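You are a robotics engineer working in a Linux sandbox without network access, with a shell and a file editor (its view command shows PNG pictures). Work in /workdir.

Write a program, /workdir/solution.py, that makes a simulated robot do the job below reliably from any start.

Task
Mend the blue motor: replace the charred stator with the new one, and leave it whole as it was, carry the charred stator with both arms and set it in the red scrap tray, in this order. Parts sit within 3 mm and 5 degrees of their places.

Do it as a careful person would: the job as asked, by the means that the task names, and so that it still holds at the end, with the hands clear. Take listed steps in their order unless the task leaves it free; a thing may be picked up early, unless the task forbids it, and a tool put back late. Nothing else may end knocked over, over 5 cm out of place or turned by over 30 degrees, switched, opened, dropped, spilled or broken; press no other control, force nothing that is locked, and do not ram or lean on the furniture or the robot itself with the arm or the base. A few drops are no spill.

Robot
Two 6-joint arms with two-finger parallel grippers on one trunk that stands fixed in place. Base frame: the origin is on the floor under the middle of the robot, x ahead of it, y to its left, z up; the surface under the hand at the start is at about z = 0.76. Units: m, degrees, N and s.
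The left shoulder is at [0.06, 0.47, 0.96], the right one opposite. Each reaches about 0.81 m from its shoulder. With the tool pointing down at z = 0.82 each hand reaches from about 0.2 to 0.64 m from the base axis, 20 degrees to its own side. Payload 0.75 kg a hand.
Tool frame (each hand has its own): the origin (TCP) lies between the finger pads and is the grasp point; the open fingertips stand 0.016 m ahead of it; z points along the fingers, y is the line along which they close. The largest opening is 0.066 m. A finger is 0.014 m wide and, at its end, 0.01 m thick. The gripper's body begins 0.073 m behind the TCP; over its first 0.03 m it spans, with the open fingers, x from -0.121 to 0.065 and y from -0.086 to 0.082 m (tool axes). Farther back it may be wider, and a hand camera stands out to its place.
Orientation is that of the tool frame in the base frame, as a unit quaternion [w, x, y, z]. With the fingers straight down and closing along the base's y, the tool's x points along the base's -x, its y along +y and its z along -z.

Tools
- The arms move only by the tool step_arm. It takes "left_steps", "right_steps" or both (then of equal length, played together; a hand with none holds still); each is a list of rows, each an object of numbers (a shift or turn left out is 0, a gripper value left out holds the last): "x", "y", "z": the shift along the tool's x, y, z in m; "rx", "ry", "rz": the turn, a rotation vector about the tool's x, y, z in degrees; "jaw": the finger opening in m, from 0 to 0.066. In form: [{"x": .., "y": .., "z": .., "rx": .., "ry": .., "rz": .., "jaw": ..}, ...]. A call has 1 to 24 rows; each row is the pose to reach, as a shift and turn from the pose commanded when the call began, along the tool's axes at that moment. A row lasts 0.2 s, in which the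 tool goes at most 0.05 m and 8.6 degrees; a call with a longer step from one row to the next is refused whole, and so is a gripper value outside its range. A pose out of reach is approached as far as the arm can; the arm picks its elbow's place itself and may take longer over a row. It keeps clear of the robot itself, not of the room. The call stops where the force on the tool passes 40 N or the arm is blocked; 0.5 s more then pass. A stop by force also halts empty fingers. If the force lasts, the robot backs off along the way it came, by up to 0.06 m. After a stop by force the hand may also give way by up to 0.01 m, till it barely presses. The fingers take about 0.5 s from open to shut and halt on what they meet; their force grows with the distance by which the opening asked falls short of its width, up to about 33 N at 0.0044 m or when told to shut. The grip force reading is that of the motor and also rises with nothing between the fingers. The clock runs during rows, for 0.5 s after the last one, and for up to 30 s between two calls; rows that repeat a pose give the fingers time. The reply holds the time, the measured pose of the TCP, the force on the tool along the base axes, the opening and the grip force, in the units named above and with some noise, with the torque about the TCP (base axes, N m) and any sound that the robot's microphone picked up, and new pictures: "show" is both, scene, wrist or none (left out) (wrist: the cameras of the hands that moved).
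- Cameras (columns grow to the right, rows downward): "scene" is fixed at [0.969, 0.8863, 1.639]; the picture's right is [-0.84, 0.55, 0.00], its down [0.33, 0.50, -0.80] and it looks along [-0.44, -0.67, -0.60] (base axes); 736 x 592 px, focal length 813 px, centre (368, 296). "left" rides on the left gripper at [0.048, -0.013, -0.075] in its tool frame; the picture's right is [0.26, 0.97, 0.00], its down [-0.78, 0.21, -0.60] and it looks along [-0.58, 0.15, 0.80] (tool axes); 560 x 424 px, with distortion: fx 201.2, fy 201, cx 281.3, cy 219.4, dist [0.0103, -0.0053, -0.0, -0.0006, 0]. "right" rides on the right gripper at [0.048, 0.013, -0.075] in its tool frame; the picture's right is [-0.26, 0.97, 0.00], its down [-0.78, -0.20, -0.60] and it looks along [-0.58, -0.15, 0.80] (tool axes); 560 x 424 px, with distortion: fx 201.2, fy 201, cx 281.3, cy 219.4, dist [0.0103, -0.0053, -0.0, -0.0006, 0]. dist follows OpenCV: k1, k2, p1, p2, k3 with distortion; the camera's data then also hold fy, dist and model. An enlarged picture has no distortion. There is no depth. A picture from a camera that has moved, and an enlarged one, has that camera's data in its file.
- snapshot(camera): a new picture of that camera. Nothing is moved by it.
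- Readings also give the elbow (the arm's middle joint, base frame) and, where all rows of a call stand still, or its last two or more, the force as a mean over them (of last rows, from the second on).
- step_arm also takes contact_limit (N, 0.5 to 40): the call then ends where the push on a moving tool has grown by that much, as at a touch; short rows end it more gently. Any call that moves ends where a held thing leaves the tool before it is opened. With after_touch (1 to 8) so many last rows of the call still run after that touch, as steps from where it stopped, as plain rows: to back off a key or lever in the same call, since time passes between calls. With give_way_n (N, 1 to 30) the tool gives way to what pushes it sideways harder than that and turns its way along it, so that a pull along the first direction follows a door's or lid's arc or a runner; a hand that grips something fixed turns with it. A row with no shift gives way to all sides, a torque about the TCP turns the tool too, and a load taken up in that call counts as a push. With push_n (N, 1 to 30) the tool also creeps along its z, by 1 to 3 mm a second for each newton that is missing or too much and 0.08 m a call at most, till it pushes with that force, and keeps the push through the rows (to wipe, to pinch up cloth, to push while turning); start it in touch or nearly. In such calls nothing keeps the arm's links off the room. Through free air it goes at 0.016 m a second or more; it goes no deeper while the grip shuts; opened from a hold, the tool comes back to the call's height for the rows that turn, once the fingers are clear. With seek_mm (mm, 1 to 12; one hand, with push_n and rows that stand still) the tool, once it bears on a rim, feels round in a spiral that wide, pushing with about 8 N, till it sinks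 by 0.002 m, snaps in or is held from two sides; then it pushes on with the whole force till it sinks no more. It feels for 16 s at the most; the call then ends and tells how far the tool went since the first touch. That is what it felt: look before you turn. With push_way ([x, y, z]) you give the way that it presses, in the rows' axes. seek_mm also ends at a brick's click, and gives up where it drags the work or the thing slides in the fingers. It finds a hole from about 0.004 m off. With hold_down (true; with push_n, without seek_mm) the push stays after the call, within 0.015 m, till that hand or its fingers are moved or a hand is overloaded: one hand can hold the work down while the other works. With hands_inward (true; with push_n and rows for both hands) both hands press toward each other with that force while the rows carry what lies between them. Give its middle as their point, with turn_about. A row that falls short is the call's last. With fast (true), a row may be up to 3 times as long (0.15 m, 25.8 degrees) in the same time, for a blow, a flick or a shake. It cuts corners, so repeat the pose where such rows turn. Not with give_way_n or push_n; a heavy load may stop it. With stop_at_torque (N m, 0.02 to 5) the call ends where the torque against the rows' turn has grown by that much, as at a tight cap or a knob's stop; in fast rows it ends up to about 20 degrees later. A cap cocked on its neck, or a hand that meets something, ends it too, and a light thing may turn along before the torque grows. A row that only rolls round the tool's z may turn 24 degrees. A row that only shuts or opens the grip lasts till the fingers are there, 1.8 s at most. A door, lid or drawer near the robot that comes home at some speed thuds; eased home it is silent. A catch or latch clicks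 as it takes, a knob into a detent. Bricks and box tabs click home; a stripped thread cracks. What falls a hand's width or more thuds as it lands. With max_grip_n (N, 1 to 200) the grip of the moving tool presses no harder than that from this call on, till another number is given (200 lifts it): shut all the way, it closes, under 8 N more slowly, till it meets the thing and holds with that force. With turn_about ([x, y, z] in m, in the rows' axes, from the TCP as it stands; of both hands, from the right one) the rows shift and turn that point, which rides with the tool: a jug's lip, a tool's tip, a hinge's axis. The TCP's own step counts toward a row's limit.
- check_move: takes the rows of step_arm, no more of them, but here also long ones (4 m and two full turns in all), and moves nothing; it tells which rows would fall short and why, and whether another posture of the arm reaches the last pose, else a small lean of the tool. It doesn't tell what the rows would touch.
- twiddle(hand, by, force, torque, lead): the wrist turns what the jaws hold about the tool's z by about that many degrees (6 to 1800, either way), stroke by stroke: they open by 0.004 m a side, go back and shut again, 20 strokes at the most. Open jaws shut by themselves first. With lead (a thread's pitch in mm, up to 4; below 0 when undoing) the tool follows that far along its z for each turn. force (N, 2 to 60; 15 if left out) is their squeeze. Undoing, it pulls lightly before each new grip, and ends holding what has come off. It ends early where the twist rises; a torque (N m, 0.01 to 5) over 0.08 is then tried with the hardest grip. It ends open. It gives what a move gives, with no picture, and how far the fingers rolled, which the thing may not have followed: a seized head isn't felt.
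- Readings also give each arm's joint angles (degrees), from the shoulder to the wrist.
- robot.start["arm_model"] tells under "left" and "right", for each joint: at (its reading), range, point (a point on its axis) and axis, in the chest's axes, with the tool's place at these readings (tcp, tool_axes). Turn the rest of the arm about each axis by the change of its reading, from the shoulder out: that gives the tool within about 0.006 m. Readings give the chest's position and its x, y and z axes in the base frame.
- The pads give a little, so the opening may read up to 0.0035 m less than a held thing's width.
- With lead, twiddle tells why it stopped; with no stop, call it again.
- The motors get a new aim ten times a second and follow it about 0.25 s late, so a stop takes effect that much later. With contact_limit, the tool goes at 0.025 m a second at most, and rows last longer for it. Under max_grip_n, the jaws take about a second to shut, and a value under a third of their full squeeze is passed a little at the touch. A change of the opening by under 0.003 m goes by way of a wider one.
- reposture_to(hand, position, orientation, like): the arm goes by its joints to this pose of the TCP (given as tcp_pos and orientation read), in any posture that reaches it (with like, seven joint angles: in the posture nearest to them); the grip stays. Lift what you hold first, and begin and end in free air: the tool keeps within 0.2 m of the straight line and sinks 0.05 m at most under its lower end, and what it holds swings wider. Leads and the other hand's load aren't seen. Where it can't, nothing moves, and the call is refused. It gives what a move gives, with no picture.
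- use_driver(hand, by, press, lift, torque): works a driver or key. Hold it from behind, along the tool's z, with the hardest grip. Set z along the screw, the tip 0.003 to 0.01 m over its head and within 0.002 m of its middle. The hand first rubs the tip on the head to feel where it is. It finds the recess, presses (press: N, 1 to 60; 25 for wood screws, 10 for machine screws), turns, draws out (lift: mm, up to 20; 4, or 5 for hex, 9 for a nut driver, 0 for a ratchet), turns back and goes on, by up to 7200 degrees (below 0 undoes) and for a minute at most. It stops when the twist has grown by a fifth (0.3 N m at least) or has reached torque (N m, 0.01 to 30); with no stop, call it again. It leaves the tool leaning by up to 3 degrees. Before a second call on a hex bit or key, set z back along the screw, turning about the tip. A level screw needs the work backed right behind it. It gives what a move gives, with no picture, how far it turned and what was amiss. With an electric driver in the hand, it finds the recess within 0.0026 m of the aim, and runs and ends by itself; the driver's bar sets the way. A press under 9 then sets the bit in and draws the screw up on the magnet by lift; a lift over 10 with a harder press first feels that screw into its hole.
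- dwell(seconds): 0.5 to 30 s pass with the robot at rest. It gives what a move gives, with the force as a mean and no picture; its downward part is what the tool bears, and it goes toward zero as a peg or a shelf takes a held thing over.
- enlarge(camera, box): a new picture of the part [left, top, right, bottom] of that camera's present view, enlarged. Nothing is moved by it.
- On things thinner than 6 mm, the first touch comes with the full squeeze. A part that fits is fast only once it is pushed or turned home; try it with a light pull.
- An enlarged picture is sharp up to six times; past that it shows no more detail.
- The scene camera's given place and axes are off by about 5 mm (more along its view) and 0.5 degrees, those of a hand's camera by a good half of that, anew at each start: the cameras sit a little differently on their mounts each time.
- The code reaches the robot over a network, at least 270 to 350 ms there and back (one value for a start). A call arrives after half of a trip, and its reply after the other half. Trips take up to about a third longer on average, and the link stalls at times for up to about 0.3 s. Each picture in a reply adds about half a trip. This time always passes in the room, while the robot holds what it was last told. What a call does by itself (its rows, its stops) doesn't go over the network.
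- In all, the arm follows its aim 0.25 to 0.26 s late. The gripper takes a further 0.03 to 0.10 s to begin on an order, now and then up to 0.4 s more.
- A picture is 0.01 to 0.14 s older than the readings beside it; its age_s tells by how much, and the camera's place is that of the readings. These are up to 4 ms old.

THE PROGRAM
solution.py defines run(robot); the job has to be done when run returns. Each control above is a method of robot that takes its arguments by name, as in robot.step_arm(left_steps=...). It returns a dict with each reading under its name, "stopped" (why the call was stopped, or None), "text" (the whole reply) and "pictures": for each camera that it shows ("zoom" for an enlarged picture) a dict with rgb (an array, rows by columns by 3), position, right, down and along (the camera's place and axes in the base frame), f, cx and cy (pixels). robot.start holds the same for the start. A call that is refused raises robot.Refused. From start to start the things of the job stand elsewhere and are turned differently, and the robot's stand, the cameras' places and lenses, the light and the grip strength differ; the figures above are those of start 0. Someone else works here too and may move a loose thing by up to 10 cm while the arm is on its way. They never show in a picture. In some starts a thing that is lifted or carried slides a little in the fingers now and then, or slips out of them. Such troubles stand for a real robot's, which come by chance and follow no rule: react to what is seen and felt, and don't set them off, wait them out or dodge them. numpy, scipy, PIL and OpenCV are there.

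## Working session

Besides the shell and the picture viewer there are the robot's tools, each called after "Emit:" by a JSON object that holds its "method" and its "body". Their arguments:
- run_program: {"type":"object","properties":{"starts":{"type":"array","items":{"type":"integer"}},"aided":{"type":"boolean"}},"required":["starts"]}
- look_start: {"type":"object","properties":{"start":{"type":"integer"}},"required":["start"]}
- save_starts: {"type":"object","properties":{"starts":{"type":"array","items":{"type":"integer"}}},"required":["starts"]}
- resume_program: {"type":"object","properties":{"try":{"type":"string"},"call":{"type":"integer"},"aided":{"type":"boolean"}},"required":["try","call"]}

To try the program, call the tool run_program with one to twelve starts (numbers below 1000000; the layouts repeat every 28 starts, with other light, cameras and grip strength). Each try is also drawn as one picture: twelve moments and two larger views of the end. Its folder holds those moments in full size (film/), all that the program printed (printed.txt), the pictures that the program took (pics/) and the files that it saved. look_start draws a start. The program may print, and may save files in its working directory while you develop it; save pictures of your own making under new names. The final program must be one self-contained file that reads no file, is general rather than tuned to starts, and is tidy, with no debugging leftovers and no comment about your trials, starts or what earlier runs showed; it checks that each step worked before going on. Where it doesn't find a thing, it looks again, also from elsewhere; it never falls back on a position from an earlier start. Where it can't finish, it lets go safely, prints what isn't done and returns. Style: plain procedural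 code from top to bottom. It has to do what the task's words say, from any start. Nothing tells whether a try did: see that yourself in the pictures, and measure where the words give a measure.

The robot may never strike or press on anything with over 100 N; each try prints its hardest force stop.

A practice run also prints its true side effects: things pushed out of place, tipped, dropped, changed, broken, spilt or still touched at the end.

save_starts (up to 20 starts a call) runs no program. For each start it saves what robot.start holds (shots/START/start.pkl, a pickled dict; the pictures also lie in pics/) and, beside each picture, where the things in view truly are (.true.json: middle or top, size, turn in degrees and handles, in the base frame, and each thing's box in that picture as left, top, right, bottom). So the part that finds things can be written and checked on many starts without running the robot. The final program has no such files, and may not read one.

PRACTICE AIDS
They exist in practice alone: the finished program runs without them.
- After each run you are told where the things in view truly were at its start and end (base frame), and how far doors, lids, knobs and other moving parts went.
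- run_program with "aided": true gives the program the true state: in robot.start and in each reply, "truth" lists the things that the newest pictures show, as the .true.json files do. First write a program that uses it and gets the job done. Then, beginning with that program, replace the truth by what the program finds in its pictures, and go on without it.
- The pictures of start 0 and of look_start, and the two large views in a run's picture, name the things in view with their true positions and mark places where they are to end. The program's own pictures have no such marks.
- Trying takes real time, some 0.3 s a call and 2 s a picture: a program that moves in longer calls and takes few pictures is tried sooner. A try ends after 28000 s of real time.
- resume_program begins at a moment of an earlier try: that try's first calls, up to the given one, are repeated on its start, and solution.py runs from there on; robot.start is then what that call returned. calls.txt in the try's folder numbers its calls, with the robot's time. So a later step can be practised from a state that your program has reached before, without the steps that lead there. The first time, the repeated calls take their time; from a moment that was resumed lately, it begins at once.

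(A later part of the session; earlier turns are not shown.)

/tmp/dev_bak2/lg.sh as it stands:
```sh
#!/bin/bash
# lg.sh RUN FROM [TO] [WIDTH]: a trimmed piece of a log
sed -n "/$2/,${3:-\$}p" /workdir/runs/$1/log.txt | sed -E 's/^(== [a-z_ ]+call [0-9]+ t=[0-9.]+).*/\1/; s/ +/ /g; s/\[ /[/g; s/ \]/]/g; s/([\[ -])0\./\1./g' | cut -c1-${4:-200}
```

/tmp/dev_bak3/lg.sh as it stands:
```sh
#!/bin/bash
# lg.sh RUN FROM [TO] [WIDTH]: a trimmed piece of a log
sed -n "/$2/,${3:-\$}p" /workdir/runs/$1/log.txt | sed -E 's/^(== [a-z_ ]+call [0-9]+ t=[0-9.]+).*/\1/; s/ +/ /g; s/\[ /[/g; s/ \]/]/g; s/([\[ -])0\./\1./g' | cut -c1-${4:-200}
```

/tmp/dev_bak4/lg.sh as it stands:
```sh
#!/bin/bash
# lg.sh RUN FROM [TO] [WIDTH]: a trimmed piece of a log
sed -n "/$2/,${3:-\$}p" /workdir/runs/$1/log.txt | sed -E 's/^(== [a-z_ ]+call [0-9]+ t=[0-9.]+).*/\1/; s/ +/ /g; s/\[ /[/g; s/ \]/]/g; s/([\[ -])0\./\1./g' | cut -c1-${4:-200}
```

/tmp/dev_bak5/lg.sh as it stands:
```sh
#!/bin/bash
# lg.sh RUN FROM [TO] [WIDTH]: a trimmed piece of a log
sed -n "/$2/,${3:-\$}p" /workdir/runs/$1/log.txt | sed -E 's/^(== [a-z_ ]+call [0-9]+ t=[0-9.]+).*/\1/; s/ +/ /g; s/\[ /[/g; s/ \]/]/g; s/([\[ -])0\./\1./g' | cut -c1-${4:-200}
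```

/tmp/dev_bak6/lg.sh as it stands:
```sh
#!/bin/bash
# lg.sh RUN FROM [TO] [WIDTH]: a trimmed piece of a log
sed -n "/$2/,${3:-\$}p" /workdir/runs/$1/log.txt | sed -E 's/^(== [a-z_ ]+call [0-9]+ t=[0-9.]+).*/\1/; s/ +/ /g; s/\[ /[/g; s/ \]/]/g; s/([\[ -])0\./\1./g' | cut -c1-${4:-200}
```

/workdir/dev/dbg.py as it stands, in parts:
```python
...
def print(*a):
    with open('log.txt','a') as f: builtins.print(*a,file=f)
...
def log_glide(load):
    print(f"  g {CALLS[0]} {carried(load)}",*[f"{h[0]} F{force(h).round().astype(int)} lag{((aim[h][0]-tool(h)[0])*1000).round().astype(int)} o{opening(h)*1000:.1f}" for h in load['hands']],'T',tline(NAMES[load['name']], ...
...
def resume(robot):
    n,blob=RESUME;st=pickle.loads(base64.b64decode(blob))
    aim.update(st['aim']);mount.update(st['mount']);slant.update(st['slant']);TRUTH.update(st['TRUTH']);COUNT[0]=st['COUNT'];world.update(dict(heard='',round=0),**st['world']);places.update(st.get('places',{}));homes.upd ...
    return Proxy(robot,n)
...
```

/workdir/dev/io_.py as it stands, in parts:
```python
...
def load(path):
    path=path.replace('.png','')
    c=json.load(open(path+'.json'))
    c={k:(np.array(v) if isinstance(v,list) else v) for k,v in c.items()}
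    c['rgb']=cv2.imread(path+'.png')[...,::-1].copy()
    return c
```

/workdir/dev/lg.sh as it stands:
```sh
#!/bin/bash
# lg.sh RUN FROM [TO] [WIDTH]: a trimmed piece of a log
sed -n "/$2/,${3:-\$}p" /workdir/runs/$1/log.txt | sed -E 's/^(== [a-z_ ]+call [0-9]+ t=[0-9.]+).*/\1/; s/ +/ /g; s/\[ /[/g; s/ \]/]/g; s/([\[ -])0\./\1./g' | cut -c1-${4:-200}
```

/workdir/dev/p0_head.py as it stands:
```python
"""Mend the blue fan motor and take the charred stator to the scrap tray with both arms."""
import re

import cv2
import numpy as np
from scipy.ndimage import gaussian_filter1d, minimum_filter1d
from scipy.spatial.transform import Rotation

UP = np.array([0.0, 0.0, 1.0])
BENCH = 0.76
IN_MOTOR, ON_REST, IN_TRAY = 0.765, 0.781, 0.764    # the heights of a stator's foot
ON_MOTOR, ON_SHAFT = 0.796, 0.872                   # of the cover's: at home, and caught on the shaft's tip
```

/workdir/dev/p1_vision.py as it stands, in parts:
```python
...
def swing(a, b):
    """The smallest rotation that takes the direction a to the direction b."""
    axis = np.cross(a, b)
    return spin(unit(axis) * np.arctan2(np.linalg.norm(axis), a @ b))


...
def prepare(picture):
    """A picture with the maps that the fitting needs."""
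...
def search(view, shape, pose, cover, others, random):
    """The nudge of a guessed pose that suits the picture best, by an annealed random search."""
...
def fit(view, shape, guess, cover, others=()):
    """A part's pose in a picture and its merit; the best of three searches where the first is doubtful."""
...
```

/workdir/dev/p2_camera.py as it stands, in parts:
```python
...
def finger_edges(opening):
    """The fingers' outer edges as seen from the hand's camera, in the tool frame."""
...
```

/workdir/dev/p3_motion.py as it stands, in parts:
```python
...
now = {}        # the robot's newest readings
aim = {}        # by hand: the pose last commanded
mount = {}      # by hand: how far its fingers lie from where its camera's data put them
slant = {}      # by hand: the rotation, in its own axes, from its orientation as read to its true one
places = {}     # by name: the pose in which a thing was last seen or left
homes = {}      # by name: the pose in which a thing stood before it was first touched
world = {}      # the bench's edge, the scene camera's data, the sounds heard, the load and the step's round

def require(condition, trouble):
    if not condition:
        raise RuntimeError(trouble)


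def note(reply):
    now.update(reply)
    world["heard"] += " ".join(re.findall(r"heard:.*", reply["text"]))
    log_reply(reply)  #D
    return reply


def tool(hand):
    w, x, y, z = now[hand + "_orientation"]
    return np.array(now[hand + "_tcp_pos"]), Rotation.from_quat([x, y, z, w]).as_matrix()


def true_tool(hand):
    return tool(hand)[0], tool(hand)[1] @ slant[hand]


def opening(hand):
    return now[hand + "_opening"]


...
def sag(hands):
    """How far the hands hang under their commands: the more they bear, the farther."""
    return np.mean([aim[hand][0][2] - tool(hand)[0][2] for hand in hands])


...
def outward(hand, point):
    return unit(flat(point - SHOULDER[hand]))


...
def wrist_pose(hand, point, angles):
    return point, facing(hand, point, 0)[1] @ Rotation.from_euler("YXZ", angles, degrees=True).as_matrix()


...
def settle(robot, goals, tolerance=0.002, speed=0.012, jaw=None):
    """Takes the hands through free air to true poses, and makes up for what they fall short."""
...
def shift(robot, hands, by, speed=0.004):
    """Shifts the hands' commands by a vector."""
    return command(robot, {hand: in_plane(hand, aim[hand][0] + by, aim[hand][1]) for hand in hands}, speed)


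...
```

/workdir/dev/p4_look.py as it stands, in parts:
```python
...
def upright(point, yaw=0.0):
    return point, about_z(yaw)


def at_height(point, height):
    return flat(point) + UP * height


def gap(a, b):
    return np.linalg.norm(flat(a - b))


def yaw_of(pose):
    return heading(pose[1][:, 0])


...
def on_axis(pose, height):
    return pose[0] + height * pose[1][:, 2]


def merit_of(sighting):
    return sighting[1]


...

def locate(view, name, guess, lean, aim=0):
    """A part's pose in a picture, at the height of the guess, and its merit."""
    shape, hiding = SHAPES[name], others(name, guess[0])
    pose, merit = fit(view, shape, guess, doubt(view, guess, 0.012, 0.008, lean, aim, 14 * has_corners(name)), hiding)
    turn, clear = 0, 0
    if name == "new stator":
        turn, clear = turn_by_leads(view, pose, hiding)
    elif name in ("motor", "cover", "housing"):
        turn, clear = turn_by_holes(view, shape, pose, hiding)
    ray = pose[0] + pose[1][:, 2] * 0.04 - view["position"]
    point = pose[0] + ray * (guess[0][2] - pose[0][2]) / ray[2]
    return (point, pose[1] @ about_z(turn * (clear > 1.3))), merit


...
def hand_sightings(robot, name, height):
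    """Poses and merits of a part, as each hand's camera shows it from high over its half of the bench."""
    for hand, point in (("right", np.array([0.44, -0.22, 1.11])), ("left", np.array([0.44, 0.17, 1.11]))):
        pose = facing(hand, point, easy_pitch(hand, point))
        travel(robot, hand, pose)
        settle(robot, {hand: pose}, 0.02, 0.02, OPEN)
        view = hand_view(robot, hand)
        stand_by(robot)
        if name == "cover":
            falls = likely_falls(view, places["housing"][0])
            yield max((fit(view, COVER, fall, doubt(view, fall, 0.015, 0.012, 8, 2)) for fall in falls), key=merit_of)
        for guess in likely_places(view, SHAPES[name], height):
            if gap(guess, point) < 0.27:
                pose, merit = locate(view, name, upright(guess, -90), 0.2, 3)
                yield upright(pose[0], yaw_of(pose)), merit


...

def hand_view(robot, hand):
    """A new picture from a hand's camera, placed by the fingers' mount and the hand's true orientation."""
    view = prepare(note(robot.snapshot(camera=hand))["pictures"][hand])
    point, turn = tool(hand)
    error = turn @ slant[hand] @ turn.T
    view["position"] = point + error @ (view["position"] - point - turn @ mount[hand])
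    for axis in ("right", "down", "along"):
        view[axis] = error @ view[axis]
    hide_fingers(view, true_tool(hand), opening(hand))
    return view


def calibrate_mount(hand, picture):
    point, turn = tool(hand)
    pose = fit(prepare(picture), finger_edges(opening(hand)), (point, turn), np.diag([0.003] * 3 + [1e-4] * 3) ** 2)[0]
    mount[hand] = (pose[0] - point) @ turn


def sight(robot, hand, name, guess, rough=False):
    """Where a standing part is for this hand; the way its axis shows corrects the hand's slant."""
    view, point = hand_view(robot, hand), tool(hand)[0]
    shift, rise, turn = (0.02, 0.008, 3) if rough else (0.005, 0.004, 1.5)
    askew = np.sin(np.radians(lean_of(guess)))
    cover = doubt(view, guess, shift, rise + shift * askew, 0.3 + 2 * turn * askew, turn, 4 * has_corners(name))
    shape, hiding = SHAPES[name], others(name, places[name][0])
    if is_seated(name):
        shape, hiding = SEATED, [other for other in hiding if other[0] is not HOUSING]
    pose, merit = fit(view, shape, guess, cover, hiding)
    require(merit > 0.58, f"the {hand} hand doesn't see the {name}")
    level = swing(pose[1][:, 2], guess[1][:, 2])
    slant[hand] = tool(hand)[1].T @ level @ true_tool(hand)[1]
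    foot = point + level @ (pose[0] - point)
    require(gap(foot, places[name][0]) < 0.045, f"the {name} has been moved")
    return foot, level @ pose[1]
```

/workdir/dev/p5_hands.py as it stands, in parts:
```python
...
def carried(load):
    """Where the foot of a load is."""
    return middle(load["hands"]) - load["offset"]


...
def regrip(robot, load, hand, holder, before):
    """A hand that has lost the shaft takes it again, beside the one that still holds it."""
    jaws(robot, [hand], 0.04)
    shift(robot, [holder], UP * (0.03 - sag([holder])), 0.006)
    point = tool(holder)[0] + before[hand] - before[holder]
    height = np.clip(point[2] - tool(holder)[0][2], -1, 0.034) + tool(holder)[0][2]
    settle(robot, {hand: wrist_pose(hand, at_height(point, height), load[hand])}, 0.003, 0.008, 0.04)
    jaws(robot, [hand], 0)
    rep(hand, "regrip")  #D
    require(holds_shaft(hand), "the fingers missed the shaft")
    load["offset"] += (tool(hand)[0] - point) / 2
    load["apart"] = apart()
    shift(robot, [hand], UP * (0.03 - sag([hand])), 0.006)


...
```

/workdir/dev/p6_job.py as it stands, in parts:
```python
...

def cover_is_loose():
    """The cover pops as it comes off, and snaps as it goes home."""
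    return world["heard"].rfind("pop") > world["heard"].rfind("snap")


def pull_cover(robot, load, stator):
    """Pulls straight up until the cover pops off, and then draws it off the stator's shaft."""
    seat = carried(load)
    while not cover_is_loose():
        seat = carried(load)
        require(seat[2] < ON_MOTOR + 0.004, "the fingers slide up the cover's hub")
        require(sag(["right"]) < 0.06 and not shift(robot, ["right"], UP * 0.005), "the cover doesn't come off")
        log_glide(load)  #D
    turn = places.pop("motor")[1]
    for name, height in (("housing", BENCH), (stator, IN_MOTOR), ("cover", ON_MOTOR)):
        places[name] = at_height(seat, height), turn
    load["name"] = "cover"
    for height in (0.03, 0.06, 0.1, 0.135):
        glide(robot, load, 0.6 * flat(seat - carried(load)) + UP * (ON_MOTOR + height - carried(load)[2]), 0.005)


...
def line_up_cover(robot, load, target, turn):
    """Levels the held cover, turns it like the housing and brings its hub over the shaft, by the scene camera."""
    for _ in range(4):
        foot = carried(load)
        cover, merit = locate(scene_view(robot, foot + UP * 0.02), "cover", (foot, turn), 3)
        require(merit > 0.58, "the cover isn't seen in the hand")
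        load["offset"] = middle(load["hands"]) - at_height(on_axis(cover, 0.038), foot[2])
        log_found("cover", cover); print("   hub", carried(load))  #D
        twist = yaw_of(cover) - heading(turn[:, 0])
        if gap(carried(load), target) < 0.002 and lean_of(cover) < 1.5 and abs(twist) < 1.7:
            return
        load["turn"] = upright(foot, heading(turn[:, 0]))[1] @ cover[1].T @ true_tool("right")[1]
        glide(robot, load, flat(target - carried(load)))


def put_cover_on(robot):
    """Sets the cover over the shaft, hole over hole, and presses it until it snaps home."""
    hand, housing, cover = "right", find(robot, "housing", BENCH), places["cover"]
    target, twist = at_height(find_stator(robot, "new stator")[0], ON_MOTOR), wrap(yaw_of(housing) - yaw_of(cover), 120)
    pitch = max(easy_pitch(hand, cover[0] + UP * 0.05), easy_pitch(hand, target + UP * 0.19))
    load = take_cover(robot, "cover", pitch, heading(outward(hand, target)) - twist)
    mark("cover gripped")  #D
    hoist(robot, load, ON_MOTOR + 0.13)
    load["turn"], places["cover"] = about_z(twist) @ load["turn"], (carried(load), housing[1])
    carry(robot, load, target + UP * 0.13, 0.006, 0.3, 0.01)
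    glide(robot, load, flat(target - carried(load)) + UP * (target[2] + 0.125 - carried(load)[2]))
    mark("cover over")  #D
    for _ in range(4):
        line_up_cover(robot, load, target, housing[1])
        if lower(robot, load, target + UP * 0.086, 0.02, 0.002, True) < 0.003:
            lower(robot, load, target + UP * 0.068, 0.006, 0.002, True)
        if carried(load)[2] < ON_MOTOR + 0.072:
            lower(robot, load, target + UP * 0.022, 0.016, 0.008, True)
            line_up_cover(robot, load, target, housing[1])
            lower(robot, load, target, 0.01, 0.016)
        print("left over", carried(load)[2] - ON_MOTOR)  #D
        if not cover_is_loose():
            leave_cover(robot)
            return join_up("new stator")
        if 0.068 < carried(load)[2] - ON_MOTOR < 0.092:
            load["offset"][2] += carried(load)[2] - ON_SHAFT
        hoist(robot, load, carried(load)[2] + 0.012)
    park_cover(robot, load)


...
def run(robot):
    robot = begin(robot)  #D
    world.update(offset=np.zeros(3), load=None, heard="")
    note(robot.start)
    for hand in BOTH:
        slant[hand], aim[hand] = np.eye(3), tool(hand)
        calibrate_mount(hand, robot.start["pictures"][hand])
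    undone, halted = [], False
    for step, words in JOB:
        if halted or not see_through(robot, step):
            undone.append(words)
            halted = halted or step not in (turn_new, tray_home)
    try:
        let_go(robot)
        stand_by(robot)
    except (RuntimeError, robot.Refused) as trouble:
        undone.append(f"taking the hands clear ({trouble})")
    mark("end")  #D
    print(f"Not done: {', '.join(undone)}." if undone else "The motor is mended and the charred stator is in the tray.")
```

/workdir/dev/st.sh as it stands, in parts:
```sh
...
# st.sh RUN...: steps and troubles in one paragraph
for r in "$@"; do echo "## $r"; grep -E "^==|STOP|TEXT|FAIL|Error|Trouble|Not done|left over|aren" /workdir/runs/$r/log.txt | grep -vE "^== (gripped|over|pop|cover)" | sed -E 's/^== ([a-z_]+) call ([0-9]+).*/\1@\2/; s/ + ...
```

```bash
cd /workdir; dev/lg.sh 049_start108 "== open_motor call 57" "/call 111/" 150 | grep -vE "^ V |^down" | cut -c1-140 | tail -32; echo ==== rest; dev/lg.sh 049_start108 "== clear_rest" "/== make_way/" 170 | grep -vE "^ V |^down" | cut -c1-170; echo ==== 100;  dev/lg.sh 049_start100 "== push_rest" "/== open_mo/" 170 | grep -vE "^ V |^down" | cut -c1-170
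```

```text
== open_motor call 57 t=79.5
 FOUND motor [.5058 -.19 .796] y-96.5 t0.2 T top [.503 -.196 .796] y-97 t0
hub r t=98.3 p=[.5052 -.1959 .8423] a=[-24 0 0] F=[-2 -2 18] o=0.0431 lag=[-4 -2 -10] w=33 33.3
 FOUND gripped motor [.506 -.1897 .796] y-97.0 t0.4 T top [.503 -.196 .796] y-97 t0
slide r t=105.6 p=[.453 -.1694 .8422] a=[-23 3 7] F=[10 1 2] o=0.043 lag=[-15 18 5] w=31 [.4374 -.1517 .8424]
slide r t=107.6 p=[.4437 -.1588 .8421] a=[-23 3 7] F=[9 -2 3] o=0.043 lag=[-17 19 5] w=31 [.4374 -.1517 .8424]
slide r t=108.8 p=[.4426 -.1571 .8422] a=[-24 3 6] F=[10 -2 5] o=0.043 lag=[-20 23 5] w=30 [.4374 -.1517 .8424]
slide r t=110.1 p=[.4344 -.1484 .8425] a=[-24 3 7] F=[6 -4 3] o=0.043 lag=[-16 18 5] w=30 [.4374 -.1517 .8424]
== pop call 78 t=111.5
 g 79 [.4344 -.1422 .7959] r F[5 4 -4] lag[1 0 10] o42.5 T top [.432 -.147 .796] y-97 t0 | bott [.432 -.147 .76] y-97 t0
 g 80 [.4332 -.1435 .7961] r F[6 7 -4] lag[2 1 15] o42.5 T top [.431 -.148 .796] y-98 t0 | bott [.431 -.148 .76] y-98 t0
 g 81 [.431 -.1457 .7962] r F[6 4 -8] lag[4 4 20] o42.5 T top [.428 -.15 .796] y-98 t0 | bott [.428 -.15 .76] y-98 t0
 g 82 [.4291 -.1471 .7963] r F[5 5 -13] lag[6 5 25] o42.3 T top [.426 -.152 .796] y-98 t0 | bott [.426 -.152 .76] y-98 t0
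 g 83 [.4274 -.1486 .7965] r F[5 5 -14] lag[8 6 30] o42.3 T top [.425 -.154 .796] y-99 t0 | bott [.425 -.154 .76] y-99 t0
 g 84 [.4253 -.1507 .7964] r F[5 6 -18] lag[10 9 35] o42.3 T top [.422 -.156 .796] y-99 t0 | bott [.422 -.156 .76] y-99 t0
 g 85 [.4232 -.1524 .7968] r F[4 3 -22] lag[12 10 39] o42.3 T top [.42 -.158 .796] y-99 t0 | bott [.42 -.158 .76] y-99 t0
 g 86 [.4266 -.1495 .8129] r F[0 0 -9] lag[9 7 28] o42.3 T top [.424 -.154 .812] y-99 t1 | bott [.421 -.157 .76] y-99 t0
Trouble: the fingers slide up the cover's hub
 g 87 [.4316 -.1473 .8113] r F[6 5 -3] lag[4 5 18] o42.3 T top [.43 -.151 .811] y-102 t3 | bott [.421 -.157 .76] y-99 t0
 g 88 [.431 -.1464 .8104] r F[-2 0 4] lag[1 3 7] o42.3 T top [.429 -.151 .81] y-102 t2 | bott [.421 -.157 .76] y-99 t0
 g 89 [.4291 -.1479 .8055] r F[-5 -5 8] lag[0 2 0] o42.5 T top [.425 -.153 .806] y-102 t6 | bott [.421 -.157 .76] y-99 t0
 g 90 [.4296 -.1475 .8054] r F[-11 -10 22] lag[-3 0 -12] o42.1 T top [.425 -.153 .806] y-102 t6 | bott [.421 -.157 .76] y-99 t0
== open_motor call 93 t=135.1
 FOUND motor [.4395 -.2057 .796] y-97.6 t0.0 T top [.423 -.155 .804] y-102 t5
Trouble: the motor has been moved
== open_motor call 111 t=164.5
==== rest
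== clear_rest call 410 t=656.6
 FOUND rest [.5381 -.013 .76] y-111.1 t0.1 T rest [.537 -.016 .76] y-111 t0
slide r t=680.0 p=[.573 -.0129 .7931] a=[-49 -1 -1] F=[-10 -8 6] o=0.0 lag=[6 -2 6] w=12 [.5784 -.0125 .793]
== clear_rest call 426 t=681.1
 FOUND rest [.5727 -.0049 .76] y-115.9 t0.1 T rest [.572 -.008 .76] y-116 t0
slide r t=707.4 p=[.5744 -.0103 .7929] a=[-49 -1 -1] F=[-9 -6 6] o=0.0 lag=[7 -3 6] w=12 [.5806 -.0105 .7928]
== clear_rest call 444 t=708.4
 FOUND rest [.5748 -.0045 .76] y-115.8 t0.1 T rest [.574 -.008 .76] y-116 t0
== make_way call 447 t=713.8
==== 100
== push_rest_back call 39 t=56.5
 FOUND new stator [.5723 -.0233 .781] y-77.0 t0.2 T new [.571 -.017 .7805] y-76 t0
at shaft l t=68.7 p=[.5692 -.019 .8641] a=[-57 1 0] F=[-7 7 3] o=0.0397 lag=[6 -3 13] w=8 [.5696 -.0189 .864]
slide l t=74.5 p=[.6088 .003 .8648] a=[-57 1 -1] F=[-12 5 2] o=0.0144 lag=[22 21 13] w=11 [.6255 .0258 .8643]
slide l t=76.4 p=[.6192 .0152 .8646] a=[-57 1 0] F=[-12 4 2] o=0.0144 lag=[24 25 13] w=11 [.6255 .0258 .8643]
slide l t=78.1 p=[.6193 .0153 .8646] a=[-57 1 1] F=[-2 -5 3] o=0.0144 lag=[28 32 13] w=11 [.6255 .0258 .8643]
slide l t=79.5 p=[.6209 .0174 .8646] a=[-57 1 1] F=[-5 -4 1] o=0.0144 lag=[31 38 13] w=11 [.6255 .0258 .8643]
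slide l t=81.1 p=[.636 .0368 .8641] a=[-57 1 1] F=[4 -9 3] o=0.0145 lag=[21 27 13] w=11 [.6255 .0258 .8643]
== push_rest_back call 58 t=87.9
 FOUND new stator [.6373 .0333 .781] y-75.7 t0.2 T new [.637 .04 .7805] y-73 t0
at shaft l t=104.3 p=[.636 .0352 .8641] a=[-58 1 1] F=[-6 4 2] o=0.0405 lag=[5 -1 14] w=8 [.6356 .0373 .864]
slide l t=107.2 p=[.6367 .0358 .8642] a=[-59 1 1] F=[-5 6 2] o=0.0146 lag=[-5 -13 13] w=8 [.6274 .0247 .8642]
slide l t=108.7 p=[.6365 .0352 .8644] a=[-59 0 1] F=[-2 6 2] o=0.0146 lag=[-11 -20 13] w=8 [.6274 .0247 .8642]
slide l t=110.2 p=[.6357 .0339 .8646] a=[-59 1 1] F=[-3 6 2] o=0.0146 lag=[-16 -26 13] w=8 [.6274 .0247 .8642]
slide l t=111.7 p=[.6351 .0328 .8644] a=[-59 1 1] F=[4 2 0] o=0.0146 lag=[-22 -32 13] w=8 [.6274 .0247 .8642]
slide l t=113.3 p=[.6345 .0325 .8645] a=[-59 1 1] F=[0 8 2] o=0.0146 lag=[-30 -40 13] w=8 [.6274 .0247 .8642]
slide l t=114.8 p=[.6144 .0076 .8644] a=[-59 1 0] F=[3 3 2] o=0.0146 lag=[-17 -23 13] w=8 [.6274 .0247 .8642]
== push_rest_back call 80 t=121.0
 FOUND new stator [.6153 .0048 .781] y-77.8 t0.1 T new [.615 .011 .7805] y-75 t0
at shaft l t=137.6 p=[.6139 .0094 .863] a=[-58 1 0] F=[-8 7 3] o=0.0407 lag=[5 -2 14] w=8 [.6132 .009 .864]
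slide l t=141.1 p=[.6149 .0089 .8641] a=[-59 1 0] F=[-5 1 3] o=0.0144 lag=[17 15 13] w=8 [.6265 .0253 .8639]
slide l t=142.8 p=[.6214 .0164 .8639] a=[-59 1 0] F=[0 -4 1] o=0.0144 lag=[19 19 13] w=8 [.6265 .0253 .8639]
slide l t=144.1 p=[.6213 .0163 .8638] a=[-59 1 0] F=[0 -5 1] o=0.0144 lag=[22 26 13] w=8 [.6265 .0253 .8639]
slide l t=145.6 p=[.6215 .0167 .8638] a=[-59 1 0] F=[-1 -6 1] o=0.0144 lag=[26 33 13] w=8 [.6265 .0253 .8639]
slide l t=147.0 p=[.6217 .0169 .864] a=[-59 1 0] F=[4 -11 1] o=0.0144 lag=[31 41 13] w=8 [.6265 .0253 .8639]
slide l t=148.6 p=[.6312 .0314 .8638] a=[-58 1 1] F=[5 -8 2] o=0.0144 lag=[26 35 13] w=8 [.6265 .0253 .8639]
== push_rest_back call 102 t=155.2
 FOUND new stator [.6353 .0318 .781] y-76.2 t0.1 T new [.635 .039 .7805] y-73 t0
== open_motor call 105 t=159.8
```

```bash
cd /workdir; dev/lg.sh 049_start108 "== open_motor call 93" "/== pop/" 150 | cut -c1-140; grep -c "left over" runs/04[239]*/log.txt | grep -v ":1$"; sed -n 93,111p runs/049_start108/calls.txt | tr '\n' ';'
```

```text
== open_motor call 93 t=135.1
 V 22 c96 scene motor .68 .66 .68 [.4274 -.1503 .8032] lean [.1 .]
 V 23 c98 scene motor .70 .71 .70 [.4271 -.1507 .8027] lean [.1 .]
 V 24 c99 scene motor .59 .59 .58 [.4346 -.1394 .8154] lean [-. -.]
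 V 25 c100 scene motor .68 .65 .66 [.4296 -.1471 .8065] lean [.1 .]
 V 26 c104 hand motor .85 .81 .81 [.4212 -.1623 .7996] lean [2. 1.2]
 V 27 c104 hand motor .64 .61 .61 [.4302 -.155 .7976] lean [-4.9 -3.7]
 V 28 c104 hand motor .70 .75 .72 [.4219 -.1621 .7998] lean [1.8 4.2]
 V 29 c108 hand motor 1.16 [.4332 -.1621 .8316] lean [1. 7.]
 FOUND motor [.4395 -.2057 .796] y-97.6 t0.0 T top [.423 -.155 .804] y-102 t5
 V 30 c111 hand motor .82 .81 .73 [.4271 -.1544 .7933] lean [-.5 -1.6]
Trouble: the motor has been moved
== open_motor call 111 t=164.5
 V 31 c113 scene motor .63 .64 .66 [.4241 -.1551 .798] lean [. .]
 V 32 c115 scene motor .70 .70 .70 [.4274 -.1503 .8031] lean [. .]
 V 33 c116 scene motor .55 .59 .56 [.4347 -.1392 .8157] lean [. -.]
 V 34 c117 scene motor .66 .66 .66 [.4308 -.1454 .8083] lean [. .]
 V 35 c121 hand motor .80 .86 .79 [.4224 -.1603 .7973] lean [1.9 1.1]
 V 36 c121 hand motor .59 .60 .62 [.4263 -.1606 .8073] lean [-3.6 -2.2]
 V 37 c121 hand motor .75 .76 .76 [.4231 -.1613 .7985] lean [1.9 4.2]
 FOUND motor [.4226 -.16 .796] y-103.7 t0.0 T top [.423 -.155 .804] y-102 t5
 V 38 c128 hand motor .89 .83 .87 [.4261 -.1562 .7908] lean [-.6 -.3]
 V 39 c130 hand motor .69 .70 .70 [.4264 -.1549 .792] lean [-.4 -.4]
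 V 40 c132 hand motor .65 .66 .66 [.4257 -.1549 .7995] lean [.4 .1]
down r t=201.9 p=[.4255 -.1547 .8494] a=[-23 0 0] F=[0 1 5] o=0.0562 lag=[0 1 0] w=29
down r t=203.1 p=[.4276 -.1528 .8489] a=[-23 0 0] F=[-1 0 12] o=0.0561 lag=[-2 -1 -5] w=28
 TEXT 204.9 heard: snap
hub r t=204.9 p=[.4265 -.1548 .8423] a=[-23 0 0] F=[1 1 3] o=0.0427 lag=[-1 1 1] w=28 33.3
 V 41 c137 scene motor 1.16 [.4245 -.1523 .7956] lean [.1 -.2]
 FOUND gripped motor [.4248 -.1519 .796] y-100.7 t0.2 T top [.422 -.156 .796] y-101 t0
slide r t=208.7 p=[.4324 -.1505 .8421] a=[-22 0 -1] F=[-10 -8 6] o=0.0425 lag=[8 2 5] w=30 [.4399 -.1484 .8423]
slide r t=209.9 p=[.4367 -.1478 .8422] a=[-22 0 -1] F=[-11 -7 7] o=0.0425 lag=[9 1 5] w=30 [.4399 -.1484 .8423]
== pop call 141 t=211.0
runs/042_start37/log.txt:2
runs/042_start38/log.txt:2
runs/042_start51/log.txt:2
runs/042_start71/log.txt:2
runs/042_start76/log.txt:2
runs/043_start12/log.txt:2
runs/043_start24/log.txt:0
runs/043_start49/log.txt:2
runs/049_start103/log.txt:2
runs/049_start104/log.txt:0
runs/049_start108/log.txt:2
runs/049_start110/log.txt:4
runs/049_start24/log.txt:2
93 135.1 s step_arm;94 137.0 s step_arm;95 138.5 s reposture_to;96 138.8 s enlarge;97 140.4 s snapshot;98 141.7 s enlarge;99 143.3 s enlarge;100 144.6 s enlarge;101 147.8 s reposture_to;102 149.4 s step_arm;103 149.7 s snapshot;104 152.0 s reposture_to;105 156.7 s reposture_to;106 158.3 s step_arm;107 158.7 s snapshot;108 161.0 s reposture_to;109 163.4 s reposture_to;110 164.5 s step_arm;111 164.8 s snapshot;
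```

```bash
cd /workdir; for r in 042_start37 042_start38 042_start51 042_start71 042_start76 043_start12 043_start49 049_start103 049_start108 049_start110 049_start24; do echo $r $(sed -n '/== cover over/,/== motor_home/p' runs/$r/log.txt | grep -E "left over|heard" | sed -E 's/TEXT [0-9.]+//; s/(\.[0-9]{4})[0-9e-]*/\1/'); done; dev/lg.sh 049_start110 "== cover over" "/== close_motor/" 130 | grep -vE "^ V " | cut -c1-120 | head -70
```

```text
042_start37 left over 0.0815 heard: snap left over -0.0059
042_start38 left over 0.0761 heard: snap left over 0.0007
042_start51 left over 0.0827 heard: snap left over 9.9999
042_start71 left over 0.0782 heard: snap left over -0.0008
042_start76 left over 0.0780 heard: snap left over -0.0017
043_start12 left over 0.0752 heard: snap left over 0.0008
043_start49 left over 0.0808 heard: snap left over -0.0042
049_start103 left over 0.0792 heard: snap left over -0.0038
049_start108 left over 0.0738 heard: snap left over 0.0007
049_start110 left over 0.0939 left over 0.0943 left over 0.0827 heard: snap left over -0.0049
049_start24 left over 0.0771 heard: snap left over -0.0016
== cover over call 276 t=449.9
 FOUND cover [.4429 -.1511 .9263] y-91.4 t3.8 T top [.425 -.146 .917] y-92 t4
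 hub [.4411 -.1528 .9263]
 g 278 [.4246 -.1487 .9215] r F[-7 -7 -6] lag[3 3 11] o42.5 T top [.407 -.143 .912] y-97 t0 | bott [.422 -.147 .76] y-96
 FOUND cover [.4234 -.149 .9215] y-98.5 t0.4 T top [.407 -.143 .913] y-97 t0
 hub [.4237 -.1489 .9215]
 g 280 [.4251 -.1471 .9217] r F[-6 -5 -3] lag[3 5 10] o42.5 T top [.408 -.141 .913] y-95 t0 | bott [.422 -.147 .76] y-96
 FOUND cover [.4246 -.1474 .9217] y-96.5 t0.2 T top [.408 -.141 .913] y-95 t0
 hub [.4247 -.1473 .9217]
 g 282 [.427 -.1431 .9075] r F[0 0 0] lag[2 1 5] o42.5 T top [.411 -.137 .898] y-94 t1 | bott [.422 -.147 .76] y-96 t0
 g 283 [.4271 -.143 .8911] r F[4 5 12] lag[0 -1 1] o42.2 T top [.411 -.137 .883] y-94 t1 | bott [.422 -.147 .76] y-96 t0
 g 284 [.4266 -.1436 .89] r F[4 4 14] lag[0 -2 -4] o42.2 T top [.41 -.138 .882] y-94 t2 | bott [.422 -.147 .76] y-96 t0
left over .09399999999999997
 g 285 [.4229 -.1474 .8906] r F[-7 -6 -4] lag[3 2 9] o42.2 T top [.406 -.143 .883] y-94 t3 | bott [.422 -.147 .76] y-96 
 g 286 [.4246 -.1461 .8937] r F[-2 -2 -6] lag[4 3 20] o42.2 T top [.408 -.141 .886] y-95 t3 | bott [.422 -.147 .76] y-96
 g 287 [.4276 -.1449 .8983] r F[3 3 -7] lag[3 4 25] o42.2 T top [.411 -.139 .89] y-95 t3 | bott [.422 -.147 .76] y-96 t0
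 g 288 [.4277 -.1436 .9047] r F[5 4 -5] lag[2 3 25] o42.2 T top [.411 -.138 .897] y-94 t2 | bott [.422 -.147 .76] y-96 t
 FOUND cover [.4269 -.1435 .9047] y-96.0 t1.8 T top [.412 -.138 .897] y-94 t2
 hub [.4261 -.1426 .9047]
 g 290 [.4263 -.1431 .9079] r F[10 9 -2] lag[1 0 21] o42.2 T top [.411 -.138 .9] y-94 t1 | bott [.422 -.147 .76] y-96 t0
 FOUND cover [.4264 -.143 .9079] y-96.0 t0.6 T top [.411 -.138 .9] y-94 t1
 hub [.4261 -.1431 .9079]
 g 292 [.4265 -.1458 .9088] r F[9 9 -4] lag[0 0 21] o42.2 T top [.411 -.14 .901] y-95 t1 | bott [.422 -.147 .76] y-96 t0
 FOUND cover [.4267 -.1454 .9088] y-96.0 t0.6 T top [.411 -.14 .901] y-95 t1
 hub [.4265 -.1457 .9088]
 g 294 [.4251 -.1466 .898] r F[5 4 -1] lag[1 1 11] o42.2 T top [.411 -.141 .89] y-94 t1 | bott [.422 -.147 .76] y-96 t0
 g 295 [.4249 -.1466 .8912] r F[1 2 0] lag[1 1 5] o42.2 T top [.41 -.141 .883] y-94 t1 | bott [.422 -.147 .76] y-96 t0
 g 296 [.4251 -.1465 .8909] r F[-6 -4 6] lag[1 2 -1] o42.2 T top [.41 -.141 .883] y-94 t1 | bott [.422 -.147 .76] y-96 t
 g 297 [.4264 -.1453 .8904] r F[-5 -5 12] lag[0 1 -6] o42.2 T top [.412 -.14 .882] y-95 t1 | bott [.422 -.147 .76] y-96 
left over .09439999999999993
 g 298 [.4241 -.1468 .8908] r F[-8 -6 -2] lag[2 3 7] o42.2 T top [.409 -.142 .883] y-95 t2 | bott [.422 -.147 .76] y-96 
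 g 299 [.4244 -.1457 .8942] r F[-2 -2 -5] lag[4 3 18] o42.2 T top [.409 -.141 .886] y-94 t2 | bott [.422 -.147 .76] y-96
 g 300 [.4258 -.1453 .897] r F[4 3 -6] lag[4 2 25] o42.2 T top [.411 -.141 .889] y-94 t1 | bott [.422 -.147 .76] y-96 t0
 g 301 [.4267 -.1447 .9043] r F[4 3 -6] lag[3 2 25] o42.2 T top [.412 -.139 .896] y-94 t1 | bott [.422 -.147 .76] y-96 t
 FOUND cover [.4268 -.1446 .9043] y-95.5 t0.2 T top [.412 -.139 .896] y-94 t1
 hub [.4266 -.1446 .9043]
 g 303 [.4277 -.1452 .8919] r F[7 8 -2] lag[1 1 18] o42.2 T top [.413 -.14 .884] y-95 t2 | bott [.422 -.147 .76] y-96 t0
 g 304 [.4256 -.1467 .8918] r F[-3 -2 -4] lag[2 2 11] o42.2 T top [.411 -.142 .884] y-94 t1 | bott [.422 -.147 .76] y-96
 g 305 [.4261 -.1468 .8895] r F[-1 -2 -1] lag[1 3 7] o42.2 T top [.412 -.142 .881] y-94 t1 | bott [.422 -.147 .76] y-96 
 g 306 [.427 -.1473 .8832] r F[-2 -3 -2] lag[0 4 7] o42.2 T top [.412 -.142 .875] y-95 t1 | bott [.422 -.147 .76] y-96 t
 g 307 [.4275 -.1464 .8797] r F[2 0 1] lag[-2 4 5] o42.2 T top [.413 -.142 .872] y-95 t1 | bott [.422 -.147 .76] y-96 t0
 g 308 [.4282 -.1455 .8789] r F[5 3 12] lag[-4 3 -1] o42.2 T top [.413 -.141 .871] y-95 t1 | bott [.422 -.147 .76] y-96 
 g 309 [.4281 -.1453 .8788] r F[2 0 15] lag[-6 3 -6] o42.2 T top [.413 -.14 .871] y-95 t1 | bott [.422 -.147 .76] y-96 t
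left over .08279999999999987
 g 310 [.4228 -.1479 .8728] r F[-6 -7 -2] lag[-1 6 7] o42.2 T top [.407 -.144 .872] y-94 t2 | bott [.422 -.147 .76] y-96
 g 311 [.4242 -.1458 .876] r F[-1 -2 -6] lag[2 5 17] o42.2 T top [.408 -.142 .875] y-94 t2 | bott [.422 -.147 .76] y-96 
 g 312 [.4261 -.1455 .8767] r F[3 2 -6] lag[3 5 26] o42.2 T top [.411 -.141 .876] y-94 t2 | bott [.422 -.147 .76] y-96 t
 g 313 [.427 -.1439 .8856] r F[1 1 -9] lag[3 4 26] o42.2 T top [.412 -.139 .885] y-94 t1 | bott [.422 -.147 .76] y-96 t0
 FOUND cover [.416 -.1385 .8856] y-95.5 t0.9 T top [.412 -.139 .885] y-94 t1
 hub [.4164 -.138 .8856]
 g 315 [.4267 -.1431 .8901] r F[10 8 -3] lag[2 1 22] o42.2 T top [.423 -.143 .889] y-95 t1 | bott [.422 -.147 .76] y-96 
 FOUND cover [.4274 -.1421 .8901] y-95.0 t0.8 T top [.423 -.143 .89] y-95 t1
 hub [.4271 -.1425 .8901]
 g 317 [.4264 -.1436 .8907] r F[10 8 -4] lag[1 -1 21] o42.2 T top [.422 -.145 .89] y-96 t1 | bott [.422 -.147 .76] y-96 
 FOUND cover [.4266 -.1441 .8907] y-96.0 t0.4 T top [.422 -.145 .89] y-96 t1
 hub [.4265 -.1444 .8907]
 g 319 [.4264 -.1474 .8887] r F[8 7 -2] lag[0 1 17] o42.2 T top [.422 -.148 .888] y-96 t1 | bott [.422 -.147 .76] y-96 t
 g 320 [.4253 -.1475 .8854] r F[6 5 -2] lag[1 2 15] o42.2 T top [.421 -.148 .884] y-96 t1 | bott [.422 -.147 .76] y-96 t
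 g 321 [.4241 -.1474 .8853] r F[0 0 -1] lag[2 3 9] o42.2 T top [.42 -.148 .884] y-95 t1 | bott [.422 -.147 .76] y-96 t0
 g 322 [.4259 -.1452 .8823] r F[0 0 0] lag[1 2 6] o42.2 T top [.421 -.145 .881] y-96 t1 | bott [.422 -.147 .76] y-96 t0
 g 323 [.4252 -.1456 .876] r F[2 2 0] lag[2 1 6] o42.2 T top [.421 -.146 .875] y-96 t0 | bott [.422 -.147 .76] y-96 t0
 g 324 [.4254 -.1459 .8703] r F[-1 1 0] lag[2 2 6] o42.2 T top [.42 -.147 .87] y-96 t1 | bott [.422 -.147 .76] y-96 t0
 g 325 [.4256 -.1459 .8633] r F[1 1 1] lag[2 1 7] o42.2 T top [.421 -.147 .863] y-96 t0 | bott [.422 -.147 .76] y-96 t0
 g 326 [.4251 -.1465 .8482] r F[1 1 0] lag[2 2 6] o42.2 T top [.42 -.147 .847] y-96 t1 | bott [.422 -.147 .76] y-96 t0
 g 327 [.4259 -.1459 .8334] r F[2 1 0] lag[1 2 5] o42.2 T top [.421 -.147 .833] y-96 t1 | bott [.422 -.147 .76] y-96 t0
 g 328 [.425 -.1462 .8206] r F[1 1 1] lag[2 2 5] o42.2 T top [.421 -.147 .82] y-95 t1 | bott [.422 -.147 .76] y-96 t0
 g 329 [.4256 -.1457 .8145] r F[0 1 0] lag[2 2 5] o42.2 T top [.421 -.147 .814] y-95 t1 | bott [.422 -.147 .76] y-96 t0
 FOUND cover [.4246 -.146 .8145] y-96.0 t0.4 T top [.421 -.147 .814] y-95 t1
 hub [.4246 -.1457 .8145]
 g 331 [.4259 -.1458 .8056] r F[1 0 2] lag[1 2 4] o42.2 T top [.422 -.147 .805] y-96 t0 | bott [.422 -.147 .76] y-96 t0
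```

```bash
cd /workdir; cat > dev/zfit.py <<'P'
import re,glob,sys,numpy as np
for pre in sys.argv[1:]:
  for r in sorted(glob.glob(f'/workdir/runs/{pre}*')):
    L=open(r+'/log.txt').read().split('\n');A=[];B=[];H=[];C=[];M=[]
    for i,l in enumerate(L[:-2]):
        m=re.search(r'V \d+ c\d+ scene (\w+) ([\d. ]+) \[\s*(\S+)\s+(\S+)\s+([\d.]+)\s*\]',l)
        f=re.search(r'FOUND .*? \[\s*(\S+)\s+(\S+)\s+([\d.]+)\s*\].* T \w+\s+\[\s*(\S+)\s+(\S+)\s+([\d.]+)\s*\]',L[i+1])
        if not(m and f): continue
        e=round((float(m[5])-float(f[6]))*1000)
        if m[1]=='cover' and L[i+2].startswith('   hub'): A.append(e);B.append(round((float(f[3])-float(f[6]))*1000));M.append(max(map(float,m[2].split())))
        elif m[1]=='housing': H.append(e)
        elif m[1]=='cover': C.append(e)
    print(r[14:],'fit',A,'carried',B,'housing',H[-1:],'cover',C,'merit',min(M or [0]))
P
python3 dev/zfit.py 042 043 049 | cut -c1-200
```

```text
042_start33 fit [1, 2, 2] carried [0, 0, 1] housing [4] cover [4, 3] merit 1.15
042_start36 fit [1, 1, 1, 1] carried [1, 0, 0, 0] housing [1] cover [-1, -1] merit 1.02
042_start37 fit [1, 2, 1, 1, 1] carried [7, 7, 6, 0, 1] housing [3] cover [1, 0] merit 1.16
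042_start38 fit [1, 2, 2, 1, 2] carried [2, 1, 2, 1, 2] housing [3] cover [1, 1] merit 1.15
042_start42 fit [0, 0, 0] carried [1, 0, 0] housing [0] cover [1, 1] merit 1.22
042_start45 fit [0, 0, 0] carried [1, 0, 0] housing [0] cover [0, 0] merit 1.13
042_start47 fit [1, 1, 1] carried [1, 0, 0] housing [2] cover [2, 2] merit 1.16
042_start51 fit [2, 2, 2, 2] carried [8, 7, 1, 1] housing [3] cover [4, 4] merit 1.16
042_start71 fit [0, 0, 0, 1] carried [4, 3, 3, 2] housing [0] cover [-1, -1] merit 1.19
042_start72 fit [1, 2, 1] carried [-2, -1, -1] housing [3] cover [3, 3] merit 1.08
042_start76 fit [2, 2, 1, 1, 2, 2] carried [4, 3, 3, -1, 1, 1] housing [4] cover [3, 3] merit 1.03
042_start77 fit [-1, 0] carried [1, 2] housing [-1] cover [1, 1] merit 1.13
043_start12 fit [0, 1, 1, 0, 1] carried [1, 2, 1, 1, 1] housing [1] cover [1, 0] merit 1.14
043_start18 fit [2, 1, 1, 2] carried [1, 1, 0, 1] housing [3] cover [4, 4, 4] merit 1.18
043_start24 fit [1] carried [9] housing [2] cover [0, 0, 4, -101] merit 1.18
043_start25 fit [1, 1, 2] carried [2, 2, 3] housing [2] cover [1, 1] merit 1.12
043_start26 fit [2, 3, 4] carried [2, 1, 2] housing [5] cover [5, 5, 10, 5] merit 1.06
043_start28 fit [2, 2, 3] carried [1, 0, 1] housing [4] cover [4, 4] merit 1.14
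043_start3 fit [1, 0, 1] carried [0, -1, -1] housing [2] cover [2, 2] merit 1.15
043_start33 fit [1, 2, 3, 3] carried [0, 1, 1, 1] housing [4] cover [4, 3] merit 1.09
043_start49 fit [2, 2, 2, 2, 2, 2] carried [7, 7, 1, 1, 1, 1] housing [4] cover [4, 4] merit 1.15
043_start71 fit [0, 0, -1, 1] carried [0, -1, -1, -1] housing [0] cover [-1, -1] merit 1.19
043_start72 fit [2, 1, 2, 3, 3] carried [-2, -1, -1, 0, 0] housing [3] cover [3, 3] merit 1.09
043_start76 fit [2, 1, 3] carried [0, -1, 0] housing [4] cover [3, 3] merit 0.98
049_start100 fit [2, 2, 2, 2] carried [-2, -1, -2, -1] housing [5] cover [4, 4, 4] merit 1.07
049_start101 fit [2, 1, 2, 3] carried [1, 0, 1, 1] housing [2] cover [2, 2, 4, 2] merit 1.11
049_start102 fit [3, 3, 4] carried [1, 1, 1] housing [5] cover [4, 7, 7, 6] merit 1.15
049_start103 fit [0, 0, 0, 1] carried [4, 4, 1, 3] housing [0] cover [1, 1, 1] merit 1.11
049_start104 fit [] carried [] housing [] cover [] merit 0
049_start105 fit [2, 2, 2, 2] carried [1, 1, 1, 1] housing [3] cover [3, 3, 3] merit 1.03
049_start106 fit [0, 1, 0, 2] carried [-1, 0, -1, 0] housing [2] cover [3, 3, 3] merit 1.12
049_start107 fit [1, 1, 1, 2, 1, 2] carried [-1, -1, -1, 0, -1, 0] housing [2] cover [2, 2, 2, 2] merit 1.08
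049_start108 fit [0, -1, -1, -1, 0, -1, 0] carried [-1, -1, -1, 1, 1, 1, 2] housing [-1] cover [-1, -3, -3, -3] merit 1.12
049_start109 fit [2, 2, 2, 3] carried [1, 1, 1, 1] housing [4] cover [5, 6, 5] merit 1.1
049_start110 fit [1, 1, 1, 1, 1, 1, 2, 1, 1, 1, 1] carried [9, 8, 9, 8, 8, 8, 8, 1, 0, 1, 1] housing [3] cover [2, 2, 1, 2, 2] merit 1.09
049_start24 fit [1, 1, 1, 1, 1, 1, 2, 2, 1] carried [4, 3, 4, 1, 2, 2, 3, 1, 1] housing [2] cover [0, 0, 0] merit 0.98
```

```bash
cd /workdir/dev; python3 - <<'P'
import re
def sub(f,a,b,n=1):
    s=open(f).read();assert s.count(a)>=1,(f,a);assert n==0 or s.count(a)==n,(f,a,s.count(a));open(f,'w').write(s.replace(a,b))
# finger calibration from the clearest picture
sub('p3_motion.py','mount = {}      # by hand: how far its fingers lie from where its camera\'s data put them','mount = {}      # by hand: how far its fingers lie from where its camera\'s data put them, and that fit\'s merit')
sub('p4_look.py','''def hand_view(robot, hand):
    """A new picture from a hand's camera, placed by the fingers' mount and the hand's true orientation."""
    view = prepare(note(robot.snapshot(camera=hand))["pictures"][hand])
    point, turn = tool(hand)
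    error = turn @ slant[hand] @ turn.T
    view["position"] = point + error @ (view["position"] - point - turn @ mount[hand])
''','''def find_fingers(hand, view):
    """Finds a hand's own fingers in its picture; the picture that shows them best tells how the camera is mounted."""
    point, turn = tool(hand)
    pose, merit = fit(view, finger_edges(opening(hand)), (point, turn), np.diag([0.003] * 3 + [1e-4] * 3) ** 2)
    mount[hand] = max(mount[hand], ((pose[0] - point) @ turn, merit), key=merit_of)
    print("   fingers", hand, opening(hand), ((pose[0] - point) @ turn * 1000).round(1), round(merit, 2))  #D


def hand_view(robot, hand):
    """A new picture from a hand's camera, placed by the fingers' mount and the hand's true orientation."""
    view = prepare(note(robot.snapshot(camera=hand))["pictures"][hand])
    if merit_of(mount[hand]) < 1.97:
        find_fingers(hand, view)
    point, turn = tool(hand)
    error = turn @ slant[hand] @ turn.T
    view["position"] = point + error @ (view["position"] - point - turn @ mount[hand][0])
''')
s=open('p4_look.py').read();i=s.index('def calibrate_mount');j=s.index('def sight(');open('p4_look.py','w').write(s[:i]+s[j:])
sub('p6_job.py','''        slant[hand], aim[hand] = np.eye(3), tool(hand)
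        calibrate_mount(hand, robot.start["pictures"][hand])
''','''        slant[hand], aim[hand], mount[hand] = np.eye(3), tool(hand), (np.zeros(3), 0.75)
        find_fingers(hand, prepare(robot.start["pictures"][hand]))
''')
# locate
sub('p4_look.py','''def locate(view, name, guess, lean, aim=0):
    """A part's pose in a picture, at the height of the guess, and its merit."""
''','''def locate(view, name, guess, lean, aim=0, held=False):
    """A part's pose in a picture and its merit. It is at the height of the guess, unless it hangs in the fingers."""
''')
sub('p4_look.py','''    ray = pose[0] + pose[1][:, 2] * 0.04 - view["position"]
    point = pose[0] + ray * (guess[0][2] - pose[0][2]) / ray[2]
    return''','''    if aim:
        pose = levelled(pose, UP, view["position"])
    height = np.clip(guess[0][2], pose[0][2] - 0.002, pose[0][2]) if held else guess[0][2]
    ray = on_axis(pose, 0.04) - view["position"]
    point = pose[0] + ray * (height - pose[0][2]) / ray[2]
    return''')
sub('p4_look.py','''def merit_of(''','''def levelled(pose, axis, pivot):
    """A pose swung about a pivot until its axis is the given one."""
    turn = swing(pose[1][:, 2], axis)
    return pivot + turn @ (pose[0] - pivot), turn @ pose[1]


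def merit_of(''')
sub('p4_look.py','''                pose, merit = locate(view, name, upright(guess, -90), 0.2, 3)
                yield upright(pose[0], yaw_of(pose)), merit
''','''                yield locate(view, name, upright(guess, -90), 0.2, 3)
''')
sub('p4_look.py','''    level = swing(pose[1][:, 2], guess[1][:, 2])
    slant[hand] = tool(hand)[1].T @ level @ true_tool(hand)[1]
    foot = point + level @ (pose[0] - point)
    require(gap(foot, places[name][0]) < 0.045, f"the {name} has been moved")
    return foot, level @ pose[1]
''','''    slant[hand] = tool(hand)[1].T @ swing(pose[1][:, 2], guess[1][:, 2]) @ true_tool(hand)[1]
    pose = levelled(pose, guess[1][:, 2], tool(hand)[0])
    require(gap(pose[0], places[name][0]) < 0.045, f"the {name} has been moved")
    return pose
''')
sub('p4_look.py','view, point = hand_view(robot, hand), tool(hand)[0]\n    shift','view = hand_view(robot, hand)\n    shift')
sub('p6_job.py','"cover", (foot, turn), 3)','"cover", (foot, turn), 3, held=True)')
sub('p6_job.py','at_height(on_axis(cover, 0.038), foot[2])','at_height(on_axis(cover, 0.038), cover[0][2])')
sub('p6_job.py','''        if 0.068 < carried(load)[2] - ON_MOTOR < 0.092:
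            load["offset"][2] += carried(load)[2] - ON_SHAFT
''','')
sub('p0_head.py','''ON_MOTOR, ON_SHAFT = 0.796, 0.872                   # of the cover's: at home, and caught on the shaft's tip''','''ON_MOTOR = 0.796                                    # and of the cover's, when it is home''')
# sounds
sub('p3_motion.py','''    now.update(reply)
    world["heard"] += " ".join(re.findall(r"heard:.*", reply["text"]))
''','''    """Keeps a reply's readings. The cover pops as it comes off, and snaps as it goes home."""
    now.update(reply)
    for sound in re.findall("pop|snap", " ".join(re.findall("heard:.*", reply["text"]))):
        world["loose"] = sound == "pop"
''')
sub('p3_motion.py',"the sounds heard, the load and the step's round","the load, the step's round, whether the cover is loose")
sub('p6_job.py','''def cover_is_loose():
    """The cover pops as it comes off, and snaps as it goes home."""
    return world["heard"].rfind("pop") > world["heard"].rfind("snap")


''','')
sub('p6_job.py','''    seat = carried(load)
    while not cover_is_loose():
        seat = carried(load)
        require(seat[2] < ON_MOTOR + 0.004, "the fingers slide up the cover's hub")
        require(sag(["right"]) < 0.06 and not shift(robot, ["right"], UP * 0.005), "the cover doesn't come off")
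        log_glide(load)  #D
''','''    seat = carried(load)
    while carried(load)[2] < ON_MOTOR + 0.014 and not world["loose"]:
        seat = carried(load)
        require(sag(["right"]) < 0.06 and not shift(robot, ["right"], UP * 0.005), "the cover doesn't come off")
        log_glide(load)  #D
    require(opening("right") > load["width"], "the fingers slid off the cover's hub")
    world["loose"] = True
''')
sub('p6_job.py','cover_is_loose()','world["loose"]',0)
sub('p6_job.py','load=None, heard=""','load=None, loose=False')
sub('dbg.py',"dict(heard='',round=0)","dict(loose=True,round=0)")
sub('dbg.py',"mount.update(st['mount'])","mount.update({h:m if isinstance(m,tuple) else (m,0.8) for h,m in st['mount'].items()})")
# regrip
sub('p5_hands.py','''    height = np.clip(point[2] - tool(holder)[0][2], -1, 0.034) + tool(holder)[0][2]
    settle(robot, {hand: wrist_pose(hand, at_height(point, height), load[hand])}, 0.003, 0.008, 0.04)
''','''    grip = at_height(point, min(point[2], tool(holder)[0][2] + 0.037))
    back = 0.03 * (0.4 * UP * (hand == load["upper"]) - outward(hand, grip))
    for place, tolerance in ((grip + back, 0.02), (grip, 0.003)):
        settle(robot, {hand: wrist_pose(hand, place, load[hand])}, tolerance, 0.008, 0.04)
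''')
P
grep -n "ON_SHAFT\|heard" p*.py; cat res.py
```

```text
p3_motion.py:24:    for sound in re.findall("pop|snap", " ".join(re.findall("heard:.*", reply["text"]))):
pops.py:14:                if 'heard: pop' in L[j]: res='POP';break
import sys,pickle,base64
run,n=sys.argv[1],int(sys.argv[2]);f=open(f'/workdir/runs/{run}/states.pkl','rb');S={}
while True:
    try: k,b=pickle.load(f);S[k]=b
    except EOFError: break
open('/workdir/solution.py','a').write(f'\nRESUME=({n},{base64.b64encode(S[n])!r})\n')
```

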